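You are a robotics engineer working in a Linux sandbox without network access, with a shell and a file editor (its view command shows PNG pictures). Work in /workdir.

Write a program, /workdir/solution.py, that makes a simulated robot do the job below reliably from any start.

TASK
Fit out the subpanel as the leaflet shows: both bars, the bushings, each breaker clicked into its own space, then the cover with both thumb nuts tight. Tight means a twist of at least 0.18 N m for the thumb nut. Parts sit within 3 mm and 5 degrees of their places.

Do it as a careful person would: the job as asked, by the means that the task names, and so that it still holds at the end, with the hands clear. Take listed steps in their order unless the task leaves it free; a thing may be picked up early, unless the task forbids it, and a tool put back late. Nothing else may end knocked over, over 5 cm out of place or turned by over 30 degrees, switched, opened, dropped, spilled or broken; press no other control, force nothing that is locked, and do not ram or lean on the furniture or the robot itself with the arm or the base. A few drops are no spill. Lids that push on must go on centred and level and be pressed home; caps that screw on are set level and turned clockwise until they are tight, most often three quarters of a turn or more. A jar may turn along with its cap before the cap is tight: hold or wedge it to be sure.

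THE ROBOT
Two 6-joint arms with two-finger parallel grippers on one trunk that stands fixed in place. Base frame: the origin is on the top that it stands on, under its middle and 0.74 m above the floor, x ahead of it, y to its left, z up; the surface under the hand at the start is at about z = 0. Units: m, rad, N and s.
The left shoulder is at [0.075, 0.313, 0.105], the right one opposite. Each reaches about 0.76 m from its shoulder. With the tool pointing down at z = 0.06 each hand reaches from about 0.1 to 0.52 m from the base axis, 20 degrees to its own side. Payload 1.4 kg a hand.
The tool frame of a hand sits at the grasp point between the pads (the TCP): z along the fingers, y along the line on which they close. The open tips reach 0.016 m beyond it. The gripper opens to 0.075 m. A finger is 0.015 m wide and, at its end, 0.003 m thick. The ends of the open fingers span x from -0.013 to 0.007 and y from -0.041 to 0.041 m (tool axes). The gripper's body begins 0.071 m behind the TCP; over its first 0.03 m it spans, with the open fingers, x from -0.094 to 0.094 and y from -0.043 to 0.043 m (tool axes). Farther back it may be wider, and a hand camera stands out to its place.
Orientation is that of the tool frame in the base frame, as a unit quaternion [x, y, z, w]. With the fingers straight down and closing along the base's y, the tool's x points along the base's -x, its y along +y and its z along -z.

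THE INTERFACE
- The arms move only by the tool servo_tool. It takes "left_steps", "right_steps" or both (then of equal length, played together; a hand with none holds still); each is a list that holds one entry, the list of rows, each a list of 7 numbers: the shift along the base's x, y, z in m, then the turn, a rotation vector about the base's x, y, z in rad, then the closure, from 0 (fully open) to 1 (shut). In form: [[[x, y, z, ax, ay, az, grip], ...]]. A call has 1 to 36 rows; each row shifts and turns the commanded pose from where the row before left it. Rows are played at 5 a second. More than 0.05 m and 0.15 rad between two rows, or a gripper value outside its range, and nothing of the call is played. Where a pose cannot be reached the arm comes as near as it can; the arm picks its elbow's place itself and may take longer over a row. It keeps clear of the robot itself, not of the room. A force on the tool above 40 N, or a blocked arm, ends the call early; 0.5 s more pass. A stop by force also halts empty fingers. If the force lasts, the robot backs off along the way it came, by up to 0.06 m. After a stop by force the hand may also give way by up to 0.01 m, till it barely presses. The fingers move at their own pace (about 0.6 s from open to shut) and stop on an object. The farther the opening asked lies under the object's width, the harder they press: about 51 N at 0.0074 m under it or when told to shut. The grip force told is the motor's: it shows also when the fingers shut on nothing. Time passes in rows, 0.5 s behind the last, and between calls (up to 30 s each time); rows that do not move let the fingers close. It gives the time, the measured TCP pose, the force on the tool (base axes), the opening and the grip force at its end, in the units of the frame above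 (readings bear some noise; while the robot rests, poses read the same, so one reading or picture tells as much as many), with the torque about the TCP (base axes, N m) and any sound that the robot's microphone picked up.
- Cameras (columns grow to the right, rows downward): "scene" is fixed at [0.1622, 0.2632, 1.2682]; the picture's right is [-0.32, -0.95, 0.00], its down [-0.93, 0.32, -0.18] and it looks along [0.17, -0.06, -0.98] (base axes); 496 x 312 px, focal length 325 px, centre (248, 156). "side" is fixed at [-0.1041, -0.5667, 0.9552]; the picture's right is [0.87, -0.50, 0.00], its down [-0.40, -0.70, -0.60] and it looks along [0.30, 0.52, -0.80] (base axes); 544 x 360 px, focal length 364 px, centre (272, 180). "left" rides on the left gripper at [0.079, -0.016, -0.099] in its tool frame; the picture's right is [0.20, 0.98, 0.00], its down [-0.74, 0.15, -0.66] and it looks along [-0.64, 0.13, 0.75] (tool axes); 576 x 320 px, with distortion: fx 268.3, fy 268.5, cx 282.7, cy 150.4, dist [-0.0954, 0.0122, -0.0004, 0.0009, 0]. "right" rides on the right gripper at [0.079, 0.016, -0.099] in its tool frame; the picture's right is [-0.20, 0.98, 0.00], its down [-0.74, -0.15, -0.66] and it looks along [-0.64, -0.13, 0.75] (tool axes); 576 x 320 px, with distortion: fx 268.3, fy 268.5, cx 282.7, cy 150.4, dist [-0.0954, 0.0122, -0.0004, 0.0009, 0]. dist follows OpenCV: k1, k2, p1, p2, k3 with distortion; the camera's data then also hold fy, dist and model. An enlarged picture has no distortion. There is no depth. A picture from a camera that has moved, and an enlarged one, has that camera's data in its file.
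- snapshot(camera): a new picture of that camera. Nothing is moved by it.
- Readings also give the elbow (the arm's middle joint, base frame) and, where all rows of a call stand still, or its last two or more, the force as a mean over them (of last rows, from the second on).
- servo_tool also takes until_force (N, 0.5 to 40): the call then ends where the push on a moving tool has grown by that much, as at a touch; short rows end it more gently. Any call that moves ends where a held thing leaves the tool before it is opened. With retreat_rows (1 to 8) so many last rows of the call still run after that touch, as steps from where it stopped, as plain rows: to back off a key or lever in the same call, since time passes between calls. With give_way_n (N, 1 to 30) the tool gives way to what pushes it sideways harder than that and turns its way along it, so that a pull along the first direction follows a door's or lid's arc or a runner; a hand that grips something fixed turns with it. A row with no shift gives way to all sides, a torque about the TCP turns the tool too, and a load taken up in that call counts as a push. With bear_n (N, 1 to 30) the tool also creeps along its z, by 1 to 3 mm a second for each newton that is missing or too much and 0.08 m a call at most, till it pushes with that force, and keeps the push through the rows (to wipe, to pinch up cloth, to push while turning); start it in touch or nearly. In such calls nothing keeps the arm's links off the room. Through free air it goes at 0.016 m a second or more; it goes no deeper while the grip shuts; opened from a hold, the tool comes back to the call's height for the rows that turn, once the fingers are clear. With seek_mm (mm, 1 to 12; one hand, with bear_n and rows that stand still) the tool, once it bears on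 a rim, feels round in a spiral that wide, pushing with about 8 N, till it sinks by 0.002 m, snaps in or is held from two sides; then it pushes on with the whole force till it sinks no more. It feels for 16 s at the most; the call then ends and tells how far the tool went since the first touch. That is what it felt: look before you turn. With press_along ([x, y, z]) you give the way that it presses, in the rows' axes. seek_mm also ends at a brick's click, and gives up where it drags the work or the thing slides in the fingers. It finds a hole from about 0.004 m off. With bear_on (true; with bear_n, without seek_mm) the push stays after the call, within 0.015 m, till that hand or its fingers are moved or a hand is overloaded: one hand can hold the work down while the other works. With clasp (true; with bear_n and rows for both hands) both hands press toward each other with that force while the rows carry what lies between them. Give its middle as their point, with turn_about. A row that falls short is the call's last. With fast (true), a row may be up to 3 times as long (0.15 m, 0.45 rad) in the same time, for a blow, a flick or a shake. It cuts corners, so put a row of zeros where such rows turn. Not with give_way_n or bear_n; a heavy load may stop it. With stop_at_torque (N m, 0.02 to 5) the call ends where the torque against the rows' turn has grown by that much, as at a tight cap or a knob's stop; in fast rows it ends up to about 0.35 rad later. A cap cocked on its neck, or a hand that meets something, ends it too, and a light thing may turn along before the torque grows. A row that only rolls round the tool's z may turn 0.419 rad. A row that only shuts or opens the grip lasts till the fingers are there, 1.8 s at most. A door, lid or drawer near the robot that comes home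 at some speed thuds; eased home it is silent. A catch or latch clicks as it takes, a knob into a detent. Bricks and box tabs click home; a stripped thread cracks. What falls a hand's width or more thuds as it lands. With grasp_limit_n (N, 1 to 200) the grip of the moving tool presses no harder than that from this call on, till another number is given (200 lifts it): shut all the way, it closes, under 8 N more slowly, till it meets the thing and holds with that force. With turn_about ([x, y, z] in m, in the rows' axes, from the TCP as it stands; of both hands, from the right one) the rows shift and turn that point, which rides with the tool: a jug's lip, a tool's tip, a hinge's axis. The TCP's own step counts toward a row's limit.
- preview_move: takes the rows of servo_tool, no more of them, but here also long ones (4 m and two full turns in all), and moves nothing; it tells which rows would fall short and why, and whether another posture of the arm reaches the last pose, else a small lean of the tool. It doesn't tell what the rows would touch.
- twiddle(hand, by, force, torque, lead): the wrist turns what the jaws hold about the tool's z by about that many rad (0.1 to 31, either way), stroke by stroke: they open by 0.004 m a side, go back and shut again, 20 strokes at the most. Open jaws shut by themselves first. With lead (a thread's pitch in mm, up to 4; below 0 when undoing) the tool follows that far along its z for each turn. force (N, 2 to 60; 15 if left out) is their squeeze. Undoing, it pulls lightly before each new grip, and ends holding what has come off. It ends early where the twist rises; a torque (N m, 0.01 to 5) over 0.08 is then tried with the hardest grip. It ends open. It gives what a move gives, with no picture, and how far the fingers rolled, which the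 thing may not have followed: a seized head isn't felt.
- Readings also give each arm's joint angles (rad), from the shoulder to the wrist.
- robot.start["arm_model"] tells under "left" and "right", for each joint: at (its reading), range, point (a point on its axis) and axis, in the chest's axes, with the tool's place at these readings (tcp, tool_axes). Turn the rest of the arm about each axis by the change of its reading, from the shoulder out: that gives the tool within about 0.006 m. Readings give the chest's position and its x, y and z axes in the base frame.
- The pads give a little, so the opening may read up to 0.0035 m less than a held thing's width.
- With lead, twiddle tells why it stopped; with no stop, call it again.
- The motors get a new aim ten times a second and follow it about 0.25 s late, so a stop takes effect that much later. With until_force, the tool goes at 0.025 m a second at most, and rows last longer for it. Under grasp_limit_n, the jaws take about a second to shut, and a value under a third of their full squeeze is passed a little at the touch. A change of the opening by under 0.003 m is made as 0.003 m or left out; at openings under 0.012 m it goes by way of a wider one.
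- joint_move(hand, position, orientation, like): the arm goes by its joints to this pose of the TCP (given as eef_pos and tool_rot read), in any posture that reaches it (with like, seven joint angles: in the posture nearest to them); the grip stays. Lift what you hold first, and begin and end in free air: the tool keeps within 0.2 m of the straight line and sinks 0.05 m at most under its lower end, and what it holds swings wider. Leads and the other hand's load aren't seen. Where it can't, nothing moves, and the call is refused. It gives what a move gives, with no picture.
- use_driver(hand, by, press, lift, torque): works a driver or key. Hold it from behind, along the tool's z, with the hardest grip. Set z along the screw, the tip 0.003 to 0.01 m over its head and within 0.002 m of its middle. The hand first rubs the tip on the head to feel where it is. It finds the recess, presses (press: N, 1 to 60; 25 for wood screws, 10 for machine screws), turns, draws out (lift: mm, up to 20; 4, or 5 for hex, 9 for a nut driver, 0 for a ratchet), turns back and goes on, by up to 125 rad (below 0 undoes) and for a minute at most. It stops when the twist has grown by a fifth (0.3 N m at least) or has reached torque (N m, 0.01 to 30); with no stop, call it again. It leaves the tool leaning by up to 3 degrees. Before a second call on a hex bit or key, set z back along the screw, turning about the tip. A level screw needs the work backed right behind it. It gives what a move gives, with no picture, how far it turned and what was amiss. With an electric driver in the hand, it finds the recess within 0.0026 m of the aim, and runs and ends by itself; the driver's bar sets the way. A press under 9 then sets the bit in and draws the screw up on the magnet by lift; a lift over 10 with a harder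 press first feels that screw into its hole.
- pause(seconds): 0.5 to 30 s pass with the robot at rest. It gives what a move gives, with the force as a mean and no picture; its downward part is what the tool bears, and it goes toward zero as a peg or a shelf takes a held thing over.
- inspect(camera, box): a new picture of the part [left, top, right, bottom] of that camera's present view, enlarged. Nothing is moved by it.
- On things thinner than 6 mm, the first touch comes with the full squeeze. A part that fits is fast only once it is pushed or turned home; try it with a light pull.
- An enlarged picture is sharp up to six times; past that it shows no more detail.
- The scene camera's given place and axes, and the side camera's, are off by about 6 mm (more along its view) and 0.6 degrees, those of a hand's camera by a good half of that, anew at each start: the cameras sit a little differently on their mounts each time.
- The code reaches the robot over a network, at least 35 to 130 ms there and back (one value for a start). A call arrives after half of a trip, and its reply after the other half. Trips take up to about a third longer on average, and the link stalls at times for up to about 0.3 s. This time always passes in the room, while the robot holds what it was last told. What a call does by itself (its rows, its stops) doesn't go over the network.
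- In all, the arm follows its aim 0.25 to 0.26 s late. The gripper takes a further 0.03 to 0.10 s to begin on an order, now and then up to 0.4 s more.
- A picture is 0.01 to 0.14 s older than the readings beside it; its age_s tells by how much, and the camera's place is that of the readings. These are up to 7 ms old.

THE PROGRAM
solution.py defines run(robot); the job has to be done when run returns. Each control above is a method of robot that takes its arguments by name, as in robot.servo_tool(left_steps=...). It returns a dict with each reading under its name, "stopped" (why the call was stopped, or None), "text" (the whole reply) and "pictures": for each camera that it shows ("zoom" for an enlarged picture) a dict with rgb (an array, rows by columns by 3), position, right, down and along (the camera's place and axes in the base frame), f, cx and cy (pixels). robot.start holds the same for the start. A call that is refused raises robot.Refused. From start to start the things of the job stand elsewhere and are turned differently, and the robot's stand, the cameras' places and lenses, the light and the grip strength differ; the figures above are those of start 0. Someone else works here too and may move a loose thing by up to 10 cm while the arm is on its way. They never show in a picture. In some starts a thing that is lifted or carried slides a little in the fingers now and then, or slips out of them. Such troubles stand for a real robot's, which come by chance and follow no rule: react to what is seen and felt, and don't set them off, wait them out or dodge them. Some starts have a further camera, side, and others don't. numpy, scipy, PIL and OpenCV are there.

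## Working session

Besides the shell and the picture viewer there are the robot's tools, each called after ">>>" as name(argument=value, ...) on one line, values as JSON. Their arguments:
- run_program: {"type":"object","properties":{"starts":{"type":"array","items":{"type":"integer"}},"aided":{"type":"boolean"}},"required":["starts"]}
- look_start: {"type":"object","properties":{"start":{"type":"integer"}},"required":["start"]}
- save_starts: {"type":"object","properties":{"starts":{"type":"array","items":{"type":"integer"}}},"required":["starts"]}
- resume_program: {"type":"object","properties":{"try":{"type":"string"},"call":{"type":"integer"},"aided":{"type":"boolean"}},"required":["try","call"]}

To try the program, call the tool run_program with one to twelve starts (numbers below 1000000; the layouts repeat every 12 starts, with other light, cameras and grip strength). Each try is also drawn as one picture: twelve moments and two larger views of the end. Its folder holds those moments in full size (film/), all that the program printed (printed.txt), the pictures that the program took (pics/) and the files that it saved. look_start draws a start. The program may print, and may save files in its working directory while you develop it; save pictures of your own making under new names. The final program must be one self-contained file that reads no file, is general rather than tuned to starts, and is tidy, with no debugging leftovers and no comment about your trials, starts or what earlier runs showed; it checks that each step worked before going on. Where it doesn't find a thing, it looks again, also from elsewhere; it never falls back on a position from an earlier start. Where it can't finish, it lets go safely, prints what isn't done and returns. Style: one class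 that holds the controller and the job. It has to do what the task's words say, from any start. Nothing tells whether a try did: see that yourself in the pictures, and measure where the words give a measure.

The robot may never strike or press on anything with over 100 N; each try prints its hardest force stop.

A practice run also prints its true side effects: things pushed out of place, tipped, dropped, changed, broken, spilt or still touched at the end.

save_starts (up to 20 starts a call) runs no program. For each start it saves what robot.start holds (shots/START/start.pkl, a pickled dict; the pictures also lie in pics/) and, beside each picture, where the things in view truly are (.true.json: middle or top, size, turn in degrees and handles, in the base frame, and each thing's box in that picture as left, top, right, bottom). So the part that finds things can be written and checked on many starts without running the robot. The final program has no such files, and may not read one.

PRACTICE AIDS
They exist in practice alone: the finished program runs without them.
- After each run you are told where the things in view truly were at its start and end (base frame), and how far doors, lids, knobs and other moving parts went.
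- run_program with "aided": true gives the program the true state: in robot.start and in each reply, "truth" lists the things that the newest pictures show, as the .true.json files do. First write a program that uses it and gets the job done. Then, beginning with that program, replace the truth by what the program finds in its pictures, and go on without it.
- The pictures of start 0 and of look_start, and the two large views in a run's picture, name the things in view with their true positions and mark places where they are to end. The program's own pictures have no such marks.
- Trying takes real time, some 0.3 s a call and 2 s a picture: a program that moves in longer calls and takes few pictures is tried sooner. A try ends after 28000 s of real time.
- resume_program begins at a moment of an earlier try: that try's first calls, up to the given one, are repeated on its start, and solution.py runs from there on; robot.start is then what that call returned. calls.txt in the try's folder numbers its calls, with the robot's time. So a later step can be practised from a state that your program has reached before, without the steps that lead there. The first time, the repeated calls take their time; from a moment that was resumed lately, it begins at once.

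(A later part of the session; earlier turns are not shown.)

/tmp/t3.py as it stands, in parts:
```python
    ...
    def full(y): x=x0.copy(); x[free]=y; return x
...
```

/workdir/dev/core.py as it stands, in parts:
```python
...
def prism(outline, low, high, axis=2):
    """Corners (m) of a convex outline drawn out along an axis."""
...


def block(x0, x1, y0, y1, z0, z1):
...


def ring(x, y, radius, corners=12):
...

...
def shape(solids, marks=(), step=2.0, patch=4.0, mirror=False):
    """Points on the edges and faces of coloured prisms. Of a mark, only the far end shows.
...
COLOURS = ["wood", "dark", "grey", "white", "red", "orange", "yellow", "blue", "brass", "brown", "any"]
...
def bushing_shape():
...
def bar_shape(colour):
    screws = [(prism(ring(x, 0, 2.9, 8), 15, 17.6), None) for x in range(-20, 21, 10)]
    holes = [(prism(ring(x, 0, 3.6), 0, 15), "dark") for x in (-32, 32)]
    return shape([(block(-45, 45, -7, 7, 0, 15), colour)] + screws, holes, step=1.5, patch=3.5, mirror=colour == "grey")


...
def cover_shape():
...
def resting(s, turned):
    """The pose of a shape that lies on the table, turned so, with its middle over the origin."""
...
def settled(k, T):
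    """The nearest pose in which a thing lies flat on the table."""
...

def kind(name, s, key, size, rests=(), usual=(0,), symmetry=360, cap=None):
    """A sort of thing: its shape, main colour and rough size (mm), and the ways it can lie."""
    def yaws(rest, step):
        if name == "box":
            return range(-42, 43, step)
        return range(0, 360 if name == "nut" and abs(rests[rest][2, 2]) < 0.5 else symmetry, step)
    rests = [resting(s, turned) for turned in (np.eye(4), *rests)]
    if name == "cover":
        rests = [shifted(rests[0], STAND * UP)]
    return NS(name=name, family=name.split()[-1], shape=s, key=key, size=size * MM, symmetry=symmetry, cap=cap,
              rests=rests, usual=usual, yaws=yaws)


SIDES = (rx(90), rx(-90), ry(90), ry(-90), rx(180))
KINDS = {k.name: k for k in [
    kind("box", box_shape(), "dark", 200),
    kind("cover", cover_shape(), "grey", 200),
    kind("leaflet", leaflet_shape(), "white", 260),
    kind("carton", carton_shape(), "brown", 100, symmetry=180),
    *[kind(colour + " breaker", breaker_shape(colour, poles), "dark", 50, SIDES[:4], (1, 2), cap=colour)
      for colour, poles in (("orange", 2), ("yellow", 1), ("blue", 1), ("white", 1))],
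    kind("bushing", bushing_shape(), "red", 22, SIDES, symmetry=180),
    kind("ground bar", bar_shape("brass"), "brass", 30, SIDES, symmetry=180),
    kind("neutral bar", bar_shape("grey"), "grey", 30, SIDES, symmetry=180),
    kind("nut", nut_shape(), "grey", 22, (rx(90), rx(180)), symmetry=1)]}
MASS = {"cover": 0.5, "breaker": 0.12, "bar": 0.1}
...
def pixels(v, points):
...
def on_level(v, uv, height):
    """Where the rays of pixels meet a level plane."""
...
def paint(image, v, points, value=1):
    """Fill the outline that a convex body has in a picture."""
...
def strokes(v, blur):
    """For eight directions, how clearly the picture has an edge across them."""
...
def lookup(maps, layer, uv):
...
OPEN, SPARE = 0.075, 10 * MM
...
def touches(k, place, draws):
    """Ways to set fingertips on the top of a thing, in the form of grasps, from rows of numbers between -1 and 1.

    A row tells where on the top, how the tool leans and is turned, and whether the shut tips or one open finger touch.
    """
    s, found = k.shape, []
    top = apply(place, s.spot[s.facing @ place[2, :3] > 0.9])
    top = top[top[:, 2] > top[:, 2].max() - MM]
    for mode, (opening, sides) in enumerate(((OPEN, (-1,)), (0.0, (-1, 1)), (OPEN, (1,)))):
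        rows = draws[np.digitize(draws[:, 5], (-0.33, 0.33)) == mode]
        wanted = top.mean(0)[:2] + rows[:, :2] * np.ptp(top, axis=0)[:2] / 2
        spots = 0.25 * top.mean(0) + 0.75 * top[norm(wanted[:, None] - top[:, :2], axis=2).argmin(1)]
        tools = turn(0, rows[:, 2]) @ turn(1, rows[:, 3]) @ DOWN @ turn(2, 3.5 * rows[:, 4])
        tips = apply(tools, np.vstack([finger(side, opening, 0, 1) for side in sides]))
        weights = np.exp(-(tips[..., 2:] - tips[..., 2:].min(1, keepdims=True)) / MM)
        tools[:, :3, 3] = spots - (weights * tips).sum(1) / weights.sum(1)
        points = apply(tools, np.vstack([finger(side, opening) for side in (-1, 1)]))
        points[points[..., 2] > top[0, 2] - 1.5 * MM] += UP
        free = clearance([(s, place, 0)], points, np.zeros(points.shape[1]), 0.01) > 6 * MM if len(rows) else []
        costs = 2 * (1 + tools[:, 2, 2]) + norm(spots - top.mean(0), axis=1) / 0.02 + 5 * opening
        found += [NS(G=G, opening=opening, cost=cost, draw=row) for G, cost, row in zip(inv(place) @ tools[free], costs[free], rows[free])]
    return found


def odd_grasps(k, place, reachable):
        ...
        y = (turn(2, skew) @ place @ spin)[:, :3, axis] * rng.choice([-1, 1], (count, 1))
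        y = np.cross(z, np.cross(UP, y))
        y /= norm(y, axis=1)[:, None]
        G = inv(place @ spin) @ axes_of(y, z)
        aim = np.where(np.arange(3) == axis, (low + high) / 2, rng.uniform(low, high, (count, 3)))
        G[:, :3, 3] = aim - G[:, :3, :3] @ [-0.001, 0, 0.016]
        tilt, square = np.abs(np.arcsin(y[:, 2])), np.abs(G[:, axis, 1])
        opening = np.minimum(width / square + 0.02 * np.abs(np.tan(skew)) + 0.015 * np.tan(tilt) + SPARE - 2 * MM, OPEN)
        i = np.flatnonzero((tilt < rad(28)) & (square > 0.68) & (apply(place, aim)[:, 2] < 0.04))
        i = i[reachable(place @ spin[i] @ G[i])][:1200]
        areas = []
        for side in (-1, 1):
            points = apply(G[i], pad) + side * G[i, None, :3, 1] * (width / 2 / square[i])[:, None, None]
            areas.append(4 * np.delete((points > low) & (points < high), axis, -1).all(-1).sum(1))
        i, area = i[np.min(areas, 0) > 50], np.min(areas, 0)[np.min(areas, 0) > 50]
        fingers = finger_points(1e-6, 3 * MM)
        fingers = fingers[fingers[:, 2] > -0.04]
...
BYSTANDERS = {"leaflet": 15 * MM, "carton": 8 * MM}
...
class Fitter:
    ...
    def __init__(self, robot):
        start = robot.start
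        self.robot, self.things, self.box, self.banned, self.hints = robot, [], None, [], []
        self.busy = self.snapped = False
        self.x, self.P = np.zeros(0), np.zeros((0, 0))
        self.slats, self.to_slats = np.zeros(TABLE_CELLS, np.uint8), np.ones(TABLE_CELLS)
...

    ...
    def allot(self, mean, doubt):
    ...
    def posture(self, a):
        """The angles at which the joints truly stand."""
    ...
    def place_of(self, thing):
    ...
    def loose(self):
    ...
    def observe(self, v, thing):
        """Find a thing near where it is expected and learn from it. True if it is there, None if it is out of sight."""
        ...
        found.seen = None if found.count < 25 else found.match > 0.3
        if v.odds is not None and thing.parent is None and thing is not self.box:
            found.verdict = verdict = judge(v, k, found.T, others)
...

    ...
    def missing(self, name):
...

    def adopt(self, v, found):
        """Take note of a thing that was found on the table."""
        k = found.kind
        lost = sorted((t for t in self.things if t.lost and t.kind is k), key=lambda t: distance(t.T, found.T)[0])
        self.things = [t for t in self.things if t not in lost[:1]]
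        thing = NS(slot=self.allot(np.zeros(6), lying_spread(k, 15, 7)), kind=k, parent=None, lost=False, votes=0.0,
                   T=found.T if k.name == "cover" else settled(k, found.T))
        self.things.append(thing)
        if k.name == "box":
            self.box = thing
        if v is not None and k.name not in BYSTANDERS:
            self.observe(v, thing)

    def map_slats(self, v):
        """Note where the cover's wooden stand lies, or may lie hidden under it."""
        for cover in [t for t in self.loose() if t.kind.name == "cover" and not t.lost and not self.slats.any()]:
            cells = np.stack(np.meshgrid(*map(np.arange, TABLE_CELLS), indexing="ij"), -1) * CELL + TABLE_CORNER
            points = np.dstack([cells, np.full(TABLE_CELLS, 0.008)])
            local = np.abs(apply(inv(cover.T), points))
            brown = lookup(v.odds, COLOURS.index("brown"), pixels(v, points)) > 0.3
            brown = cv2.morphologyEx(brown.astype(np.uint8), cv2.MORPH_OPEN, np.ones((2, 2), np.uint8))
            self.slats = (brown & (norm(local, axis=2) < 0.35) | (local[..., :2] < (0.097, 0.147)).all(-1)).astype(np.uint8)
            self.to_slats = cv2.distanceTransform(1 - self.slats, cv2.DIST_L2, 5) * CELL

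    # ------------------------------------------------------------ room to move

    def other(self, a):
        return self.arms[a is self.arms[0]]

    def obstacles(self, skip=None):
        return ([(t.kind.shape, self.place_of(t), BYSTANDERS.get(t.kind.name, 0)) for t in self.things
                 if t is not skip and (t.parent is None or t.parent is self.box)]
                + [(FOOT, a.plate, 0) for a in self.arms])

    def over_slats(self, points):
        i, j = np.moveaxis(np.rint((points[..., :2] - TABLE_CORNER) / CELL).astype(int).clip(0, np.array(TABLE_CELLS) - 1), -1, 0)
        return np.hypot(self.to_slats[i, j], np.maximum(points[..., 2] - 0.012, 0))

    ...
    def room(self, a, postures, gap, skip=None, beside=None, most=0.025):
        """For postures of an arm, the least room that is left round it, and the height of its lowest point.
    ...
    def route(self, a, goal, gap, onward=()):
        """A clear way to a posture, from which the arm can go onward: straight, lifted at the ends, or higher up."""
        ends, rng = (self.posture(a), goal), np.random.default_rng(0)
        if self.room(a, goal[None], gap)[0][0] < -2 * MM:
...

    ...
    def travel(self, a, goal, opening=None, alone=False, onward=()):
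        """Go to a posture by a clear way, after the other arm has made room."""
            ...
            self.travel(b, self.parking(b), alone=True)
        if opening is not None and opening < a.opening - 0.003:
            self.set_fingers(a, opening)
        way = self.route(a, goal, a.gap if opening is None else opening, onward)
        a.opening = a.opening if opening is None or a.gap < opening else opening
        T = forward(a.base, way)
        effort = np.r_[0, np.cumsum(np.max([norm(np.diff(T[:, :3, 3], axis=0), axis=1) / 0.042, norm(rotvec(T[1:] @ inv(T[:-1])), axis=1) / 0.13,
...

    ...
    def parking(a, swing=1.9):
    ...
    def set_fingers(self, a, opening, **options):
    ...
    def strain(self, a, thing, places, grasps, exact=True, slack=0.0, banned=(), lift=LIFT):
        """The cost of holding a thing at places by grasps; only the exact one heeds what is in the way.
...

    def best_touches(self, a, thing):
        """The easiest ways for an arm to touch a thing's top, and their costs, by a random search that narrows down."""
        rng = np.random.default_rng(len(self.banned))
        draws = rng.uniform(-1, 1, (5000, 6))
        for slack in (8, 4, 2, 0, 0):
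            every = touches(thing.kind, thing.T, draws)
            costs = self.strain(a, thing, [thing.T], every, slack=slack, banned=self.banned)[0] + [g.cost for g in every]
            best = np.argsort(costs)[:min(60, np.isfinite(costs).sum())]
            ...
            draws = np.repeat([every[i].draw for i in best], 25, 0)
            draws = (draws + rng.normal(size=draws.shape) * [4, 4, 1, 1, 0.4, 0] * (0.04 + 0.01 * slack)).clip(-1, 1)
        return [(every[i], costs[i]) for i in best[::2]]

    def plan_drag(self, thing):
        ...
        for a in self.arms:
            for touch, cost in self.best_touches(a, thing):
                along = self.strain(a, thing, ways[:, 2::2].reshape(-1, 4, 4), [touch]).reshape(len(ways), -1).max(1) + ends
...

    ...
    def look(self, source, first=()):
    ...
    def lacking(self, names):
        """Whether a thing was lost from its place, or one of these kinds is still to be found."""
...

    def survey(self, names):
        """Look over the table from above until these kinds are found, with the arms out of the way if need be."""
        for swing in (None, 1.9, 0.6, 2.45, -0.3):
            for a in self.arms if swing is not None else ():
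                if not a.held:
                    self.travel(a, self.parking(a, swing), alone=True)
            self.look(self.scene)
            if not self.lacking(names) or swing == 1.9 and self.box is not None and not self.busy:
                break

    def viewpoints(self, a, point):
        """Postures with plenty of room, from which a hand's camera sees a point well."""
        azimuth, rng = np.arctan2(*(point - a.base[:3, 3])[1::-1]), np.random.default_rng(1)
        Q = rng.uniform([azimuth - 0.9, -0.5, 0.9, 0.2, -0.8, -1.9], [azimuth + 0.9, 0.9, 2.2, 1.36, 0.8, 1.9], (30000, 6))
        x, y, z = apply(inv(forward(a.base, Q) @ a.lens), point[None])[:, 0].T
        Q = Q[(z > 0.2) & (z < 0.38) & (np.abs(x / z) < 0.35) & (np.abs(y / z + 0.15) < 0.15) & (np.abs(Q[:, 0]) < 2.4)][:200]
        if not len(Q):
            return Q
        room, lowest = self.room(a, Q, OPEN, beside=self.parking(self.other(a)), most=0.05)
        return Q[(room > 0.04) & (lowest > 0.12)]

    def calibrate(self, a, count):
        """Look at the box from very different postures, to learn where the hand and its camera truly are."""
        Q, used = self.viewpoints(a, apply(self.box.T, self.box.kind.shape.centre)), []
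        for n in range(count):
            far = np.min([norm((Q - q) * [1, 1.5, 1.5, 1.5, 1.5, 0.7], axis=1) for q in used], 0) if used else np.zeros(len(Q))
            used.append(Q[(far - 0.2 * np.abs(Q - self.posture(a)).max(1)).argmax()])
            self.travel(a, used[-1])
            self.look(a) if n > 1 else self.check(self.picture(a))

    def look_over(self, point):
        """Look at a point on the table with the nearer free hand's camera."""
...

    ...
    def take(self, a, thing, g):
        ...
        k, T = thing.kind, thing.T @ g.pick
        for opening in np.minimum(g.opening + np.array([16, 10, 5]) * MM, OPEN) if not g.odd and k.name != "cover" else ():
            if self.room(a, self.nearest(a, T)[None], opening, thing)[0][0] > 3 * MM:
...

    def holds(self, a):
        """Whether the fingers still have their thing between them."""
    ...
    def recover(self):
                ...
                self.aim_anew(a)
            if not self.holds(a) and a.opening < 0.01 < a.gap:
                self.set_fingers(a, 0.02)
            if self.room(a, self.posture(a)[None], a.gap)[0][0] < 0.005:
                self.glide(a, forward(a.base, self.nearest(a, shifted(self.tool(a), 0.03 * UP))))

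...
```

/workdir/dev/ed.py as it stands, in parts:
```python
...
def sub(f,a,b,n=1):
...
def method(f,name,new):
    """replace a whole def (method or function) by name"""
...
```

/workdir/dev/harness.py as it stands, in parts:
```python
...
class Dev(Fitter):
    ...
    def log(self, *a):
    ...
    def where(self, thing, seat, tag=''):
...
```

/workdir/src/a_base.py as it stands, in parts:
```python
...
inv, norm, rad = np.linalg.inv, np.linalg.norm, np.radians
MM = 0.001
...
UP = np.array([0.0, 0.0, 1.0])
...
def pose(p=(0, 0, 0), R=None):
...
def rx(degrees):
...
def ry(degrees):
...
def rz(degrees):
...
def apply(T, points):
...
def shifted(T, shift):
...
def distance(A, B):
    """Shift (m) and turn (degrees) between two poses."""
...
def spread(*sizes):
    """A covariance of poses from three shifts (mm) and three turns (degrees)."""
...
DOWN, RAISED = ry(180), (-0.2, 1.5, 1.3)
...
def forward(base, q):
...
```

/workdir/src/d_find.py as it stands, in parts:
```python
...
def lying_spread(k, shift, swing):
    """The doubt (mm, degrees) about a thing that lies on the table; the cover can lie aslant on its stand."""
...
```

```bash
cd /workdir/dev; cp -r ../src ../src_041; cat >> ../src/d_find.py <<'E'


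# ---------------------------------------------------------------- finding things that fell and lie anyhow

def relief(v, shapes):
    """For each pixel, the height of the surface that it should show: of the table or of shapes at their places."""
    eye, size = v.T[:3, 3], v.blind.shape[::-1]
    rays = on_level(v, np.stack(np.meshgrid(*map(np.arange, size)), -1), 0.0) - eye
    share = np.ones(v.blind.shape)
    for s, T in shapes:
        for solid, hull in zip(s.solids, s.hulls):
            uv = pixels(v, apply(T, solid)).clip(0, size).astype(int)
            window = tuple(slice(low, high + 1) for low, high in zip(uv.min(0)[::-1], uv.max(0)[::-1]))
            rate = rays[window] @ (T[:3, :3] @ hull[:, :3].T) + 1e-12
            t = -(hull[:, :3] @ apply(inv(T), eye) + hull[:, 3]) / rate
            enter, leave = np.where(rate < 0, t, 0).max(-1), np.where(rate > 0, t, 9).min(-1)
            share[window] = np.where(enter < leave, np.minimum(enter, share[window]), share[window])
    return np.where(v.blind > 0, 1, eye[2] + share * rays[..., 2])[None]


def weigh_pixels(v, shapes, novel=None):
    """Note in a picture what may hide a thing, and how each pixel speaks for a new thing of each colour."""
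    like = v.odds + (1 - v.odds[-1]) / 2
    plain = np.isin(COLOURS, ("dark", "grey", "white"))[:, None, None]
    v.heights = relief(v, shapes)
    v.heights[:, [0, -1]] = v.heights[:, :, [0, -1]] = 1
    v.evidence = 0.4 * (like + np.where(plain, 0.3, like) - 1) if novel is None else 1.5 * (like + novel - 1)


def likelihoods(views, ground, k, T, blur, count):
    """How well some pictures, and what lies beneath, speak for a thing at each of many poses."""
    s = k.shape
    e, p = (np.argsort((np.arange(len(points)) * 0.618034) % 1)[:n] for points, n in ((s.edge, count), (s.spot, count // 2)))
    edges, spots, along, skin = apply(T, s.edge[e]), apply(T, s.spot[p]), apply(T, s.edge[e] + MM * s.along[e]), apply(T, k.skin[::2])
    above = skin[..., 2] - lookup(ground.heights, 0, pixels(ground, skin))
    total = -3 * (above < -2 * MM).mean(1) - 40 * np.maximum(above.min(1) - 3 * MM, 0)
    for v in views:
        eye = ((v.T[:3, 3] - T[:, :3, 3])[:, None] @ T[:, :3, :3])[:, 0]
        one, two = (eye @ side[e].T > (s.edge[e] * side[e]).sum(1) for side in (s.side1, s.side2))
        uv = pixels(v, edges)
        step = pixels(v, along) - uv
        layer = np.rint(np.arctan2(step[..., 0], -step[..., 1]) * 8 / np.pi).astype(int) % 8
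        shown = np.where(s.rounded[e], one ^ two, one | two) & (edges[..., 2] > lookup(v.heights, 0, uv) - 2 * MM)
        lines = strokes(v, blur)
        total += 5 * (shown * ((lookup(lines, layer, uv) - lookup(lines.mean(0)[None], 0, uv)) * blur / 1.5 - 0.06)).mean(1)
        uv = pixels(v, spots)
        area = np.maximum(eye / norm(eye, axis=1)[:, None] @ s.facing[p].T, 0) * (spots[..., 2] > lookup(v.heights, 0, uv) - 2 * MM)
        total += (area * lookup(v.evidence, s.tint[p], uv)) @ s.area[p] * 4 / s.area[p].sum()
    return total


def locate(views, shapes, k, patch, rng):
    """The pose of a thing that shows round some pixels of the first picture, however it lies on other shapes."""
    middle, centre = on_level(views[0], patch.mean(0), 0.03), k.shape.centre
    ground = NS(T=pose(middle * [1, 1, 0] + 30 * UP) @ DOWN, f=20000, c=np.array([170, 170]), blind=np.zeros((340, 340), np.uint8))
    ground.heights = relief(ground, shapes)

    def jostled(T, shift, angle):
        R = Rotation.from_rotvec(rng.normal(size=(len(T), 3)) * np.reshape(angle, (-1, 1))).as_matrix()
        moved = T.copy()
        moved[:, :3, :3] = R @ T[:, :3, :3]
        return shifted(moved, (T - moved)[:, :3, :3] @ centre + rng.normal(size=(len(T), 3)) * shift)

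    def scores(T, blur, count):
        return np.concatenate([likelihoods(views, ground, k, part, blur, count) for part in np.array_split(T, 1 + len(T) // 1500)])

    count = 40000
    T = rz(rng.uniform(0, 360, count)) @ np.array(k.rests)[rng.integers(len(k.rests), size=count)]
    T = jostled(T, 0, rng.choice([0.03, 0.25] + [1.5] * (k.name != "cover"), count))
    uv = patch.mean(0) + (patch[rng.integers(len(patch), size=count)] - patch.mean(0)) * rng.uniform(0, 1, (count, 1)) ** 2
    heights, sink = np.full((count, 1), 0.03), rng.choice([100, 100, 92, 80], count)
    for _ in range(2):
        T = shifted(T, on_level(views[0], uv, heights) - apply(T, centre[None])[:, 0])
        skin = apply(T, k.skin[::3])
        under = np.sort(lookup(ground.heights, 0, pixels(ground, skin)) - skin[..., 2], 1)
        heights = heights + under[np.arange(count), (under.shape[1] - 1) * sink // 100, None]
    T = shifted(T, on_level(views[0], uv, heights) - apply(T, centre[None])[:, 0])
    T = T[np.argsort(-scores(T, 4, 60))[:600]]
    for keep, size, blur in ((300, 6, 4), (150, 5, 4), (80, 4, 3), (50, 3, 3), (0, 0, 0), (60, 2, 1.5), (30, 1.2, 1.5), (10, 0.7, 1.5), (1, 0.4, 1.5)):
        if not keep:
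            T = np.concatenate([T, (T[:12, None] @ np.array(k.twins)).reshape(-1, 4, 4)]) if k.twins else T
            continue
        brood = 6000 // len(T) if blur > 2 else 30
        tries = np.concatenate([T[None], jostled(np.tile(T, (brood, 1, 1)), size * MM * 0.6, size * MM * 0.8 / k.radius).reshape(brood, -1, 4, 4)])
        rated = scores(tries.reshape(-1, 4, 4), blur, 100 if blur > 2 else 400).reshape(brood + 1, -1)
        T = tries[rated.argmax(0), np.arange(len(T))][np.argsort(-rated.max(0))[:keep]]
    return NS(kind=k, T=T[0], score=rated.max())
E
python3 - <<'E'
from ed import *
sub('b','''    return shape([(block(-45, 45, -7, 7, 0, 15), colour)] + screws, holes,''','''    holes += [(prism(ring(7.5, x, 2.2), 0, s * 7, 1), "dark") for x in range(-20, 21, 10) for s in (-1, 1)]
    return shape([(block(-45, 45, -7, 7, 0, 15), colour)] + screws, holes,''')
sub('b','symmetry=360, cap=None):\n    """A sort of thing: its shape, main colour and rough size (mm), and the ways it can lie."""','''symmetry=360, cap=None, twins=()):
    """A sort of thing: its shape, main colour and rough size (mm), the ways it can lie, and turns that hardly show."""''')
sub('b','''              rests=rests, usual=usual, yaws=yaws)''','''              rests=rests, usual=usual, yaws=yaws, radius=norm(s.corners - s.centre, axis=1).max(),
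              twins=[pose(body) @ turned @ pose(-body) for turned in twins])''')
sub('b','''    rests = [resting(s, turned) for turned in (np.eye(4), *rests)]
''','''    rests, body = [resting(s, turned) for turned in (np.eye(4), *rests)], 7.5 * MM * UP if "bar" in name else s.centre
''')
sub('b','kind("cover", cover_shape(), "grey", 200)','kind("cover", cover_shape(), "grey", 200, twins=[rz(180)])')
sub('b','SIDES[:4], (1, 2), cap=colour)','SIDES, (1, 2), cap=colour, twins=[rz(180)])')
sub('b','kind("bushing", bushing_shape(), "red", 22, SIDES, symmetry=180)','kind("bushing", bushing_shape(), "red", 22, SIDES, symmetry=180, twins=[rx(180), ry(90), ry(-90)])')
sub('b','"brass", 30, SIDES, symmetry=180)','"brass", 30, SIDES, symmetry=180, twins=[rx(90), rx(180), rx(-90)])')
sub('b','"grey", 30, SIDES, symmetry=180)','"grey", 30, SIDES, symmetry=180, twins=[rx(90), rx(180), rx(-90)])')
sub('b','(rx(90), rx(180)), symmetry=1)','(rx(90), rx(180)), symmetry=1, twins=[rx(180)])')
sub('b','''def kind(name''','''def lies_flat(k, T):
    """Whether a pose is that of a thing on the bare table, or of the cover on its stand."""
    return max(np.divide(distance(T, settled(k, T)), (0.016, 5) if k.name == "cover" else (0.005, 9))) < 1


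def kind(name''')
# --- sensing
sub('f','''        self.busy = self.snapped = False
''','''        self.busy, self.snapped, self.backdrop, self.rng = False, False, None, np.random.default_rng(0)
''')
sub('f','if v.odds is not None and thing.parent is None and thing is not self.box:','if v.odds is not None and thing.parent is None and thing is not self.box and lies_flat(k, place):')
method('f','adopt','''
    def adopt(self, v, found):
        """Take note of a loose thing that was found."""
        k, flat = found.kind, lies_flat(found.kind, found.T)
        lost = sorted((t for t in self.things if t.lost and t.kind is k), key=lambda t: distance(t.T, found.T)[0])
        self.things = [t for t in self.things if t not in lost[:1]]
        thing = NS(slot=self.allot(np.zeros(6), lying_spread(k, 15, 7) if flat else spread(*[2.5] * 6)), kind=k, parent=None,
                   lost=False, votes=0.0, T=settled(k, found.T) if flat and k.name != "cover" else found.T)
        self.things.append(thing)
        if k.name == "box":
            self.box = thing
        if v is not None and k.name not in BYSTANDERS:
            self.observe(v, thing)
        return thing

    def silhouettes(self, v):
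        """The pixels of a scene picture that show the robot or a small loose thing."""
        mask = v.blind.copy()
        for thing in [t for t in self.loose() if not t.lost and t.kind.size < 0.1]:
            paint(mask, v, apply(thing.T, thing.kind.shape.corners))
        return cv2.dilate(mask, np.ones((9, 9), np.uint8)) > 0

    def note_backdrop(self, v):
        """Keep how the room looks from above without the small loose things."""
        self.backdrop = np.where(self.silhouettes(v)[..., None], np.nan if self.backdrop is None else self.backdrop, v.grey)

    def novelties(self, v, k):
        """How clearly each pixel of a scene picture shows something new, and the patches that could be a thing of a kind."""
        change = v.grey - self.backdrop
        change = norm(change - np.nanmedian(change[::4, ::4], axis=(0, 1)), axis=2)
        novel = np.nan_to_num(np.clip(change / np.nanmedian(change[::4, ::4]) / 3 - 1, 0, 1), nan=0.6) * (v.odds[-1] > 0) * ~self.silhouettes(v)
        mask = cv2.morphologyEx((novel > 0.7).astype(np.uint8), cv2.MORPH_OPEN, np.ones((2, 2), np.uint8))
        count, labels = cv2.connectedComponents(cv2.dilate(mask, np.ones((9, 9), np.uint8)))
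        areas = np.bincount(labels[mask > 0], minlength=count) / (k.shape.area.sum() / 4 * (v.f / v.T[2, 3]) ** 2)
        patches = [np.argwhere((labels == i) & (mask > 0))[:, ::-1] for i in np.argsort(np.abs(np.log(areas + 1e-6)))[:6] if areas[i] > 0.08]
        return novel, [p for p in patches if -0.15 < on_level(v, p.mean(0), 0.0)[0] < 0.85]
''')
sub('g','ends, rng = (self.posture(a), goal), np.random.default_rng(0)','ends, rng = (self.posture(a), goal), self.rng')
sub('g','''        rng = np.random.default_rng(len(self.banned))
        draws = rng.uniform(-1, 1, (5000, 6))''','''        draws = self.rng.uniform(-1, 1, (5000, 6))''')
sub('g','draws + rng.normal(size=draws.shape)','draws + self.rng.normal(size=draws.shape)')
sub('g','def best_touches(self, a, thing):','def best_touches(self, a, thing, place):')
sub('g','every = touches(thing.kind, thing.T, draws)\n            costs = self.strain(a, thing, [thing.T], every','every = touches(thing.kind, place, draws)\n            costs = self.strain(a, thing, [place], every')
sub('g','self.best_touches(a, thing):','self.best_touches(a, thing, thing.T):')
sub('e','top = apply(place, s.spot[s.facing @ place[2, :3] > 0.9])\n    top = top[top[:, 2] > top[:, 2].max() - MM]','top = apply(place, s.spot[s.facing @ place[2, :3] > 0.5])\n    top = top[top[:, 2] > top[:, 2].max() - 2 * MM]')
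sub('e','(apply(place, aim)[:, 2] < 0.04))','(apply(place, aim)[:, 2] < 0.04 + 10 * (not lies_flat(k, place))))')
# closing the fingers only where there is room for it
sub('g','''        if opening is not None and opening < a.opening - 0.003:
            self.set_fingers(a, opening)
''','''        if opening is not None and opening < a.opening - 0.003:
            if self.room(a, np.tile(self.posture(a), (16, 1)), np.linspace(opening, a.gap, 16))[0].min() < 2 * MM:
                self.travel(a, self.parking(a))
            self.set_fingers(a, opening)
''')
# --- job
method('h','survey','''
    def survey(self, names):
        """Look over the table from above, with the arms out of the way, until these kinds are found."""
        for swing in [None] * (not self.busy) + [1.9, 0.6, 2.45, -0.3]:
            for a in self.arms if swing is not None else ():
                if not a.held and np.abs(self.posture(a) - self.parking(a, swing)).max() > 0.05:
                    self.travel(a, self.parking(a, swing), alone=True)
            v = self.look(self.scene)
            if swing == 1.9 and not any(a.held for a in self.arms):
                if not self.lacking(names):
                    self.note_backdrop(v)
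                elif self.backdrop is not None:
                    self.trace(v, KINDS[names[0]])
            if not self.lacking(names) or swing == 1.9 and self.box is not None and not self.busy:
                break

    def trace(self, v, k):
        """Look for a thing that has fallen where a scene picture shows something new, from several sides."""
        novel, patches = self.novelties(v, k)
        for patch in patches[:3]:
            if self.missing(k.name):
                views = [v] + self.look_over(on_level(v, patch.mean(0), 0.03), 3)
                if self.missing(k.name) and len(views) > 1:
                    v.T, shapes = self.eye(self.scene), [(t.kind.shape, self.place_of(t)) for t in self.things if not t.lost]
                    for each in views:
                        weigh_pixels(each, shapes, novel if each is v else None)
                    found = locate(views, shapes, k, patch, self.rng)
                    if found.score > 0.8:
                        self.adopt(views[-1], found)
''')
method('h','look_over','''
    def look_over(self, point, count=1):
        """Pictures of a point from above, and from some other sides, by the nearer free hand's camera."""
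        for a in sorted(self.arms, key=lambda a: abs(norm(point - a.base[:3, 3]) - 0.38) + 0.1 * (norm(a.q - self.parking(a)) < 0.3)):
            Q, views = self.viewpoints(a, point), []
            if len(Q) and not a.held:
                rays = (forward(a.base, Q) @ a.lens)[:, :3, 3] - point
                costs, rays = 2 * norm(rays, axis=1), rays / norm(rays, axis=1)[:, None]
                for _ in range(count):
                    i = (costs - 2 * rays[:, 2] + 0.15 * np.abs(Q - self.posture(a)).max(1)).argmin()
                    costs += 2 * np.maximum(0.6 - norm(rays - rays[i], axis=1), 0)
                    self.travel(a, Q[i])
                    views.append(self.look(a))
                return views
        return []
''')
sub('h','(np.abs(Q[:, 0]) < 2.4)][:200]','\n              (np.abs(Q[:, 0] - 0.45 * np.sign(a.plate[1, 3])) < 1.95)][:200]')
sub('h','(np.abs(y / z + 0.15) < 0.15) & \n              (','(np.abs(y / z + 0.15) < 0.15)\n              & (')
sub('h','''OPEN) if not g.odd and k.name != "cover" else ():''','''OPEN) if k.name != "cover" else ():''')
sub('h','''            if not self.holds(a) and a.opening < 0.01 < a.gap:
                self.set_fingers(a, 0.02)
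''','''            if not self.holds(a) and a.gap > a.opening + 1.5 * MM:
                self.set_fingers(a, min(a.gap + 0.012, OPEN))
''')
E
grep -n "def shifted" -A4 ../src/a_base.py; grep -n "def rz" -A2 ../src/a_base.py; grep -n "def apply" -A2 ../src/a_base.py; grep -n "def distance" -A3 ../src/a_base.py
```

```text
76:def shifted(T, shift):
77-    T = T.copy()
78-    T[..., :3, 3] += shift
79-    return T
80-
56:def rz(degrees):
57-    return turn(2, rad(degrees))
58-
72:def apply(T, points):
73-    return points @ np.swapaxes(T[..., :3, :3], -1, -2) + (T[:3, 3] if T.ndim == 2 else T[..., None, :3, 3])
74-
82:def distance(A, B):
83-    """Shift (m) and turn (degrees) between two poses."""
84-    return norm(A[:3, 3] - B[:3, 3]), np.degrees(norm(rotvec(inv(A) @ B)))
85-
```

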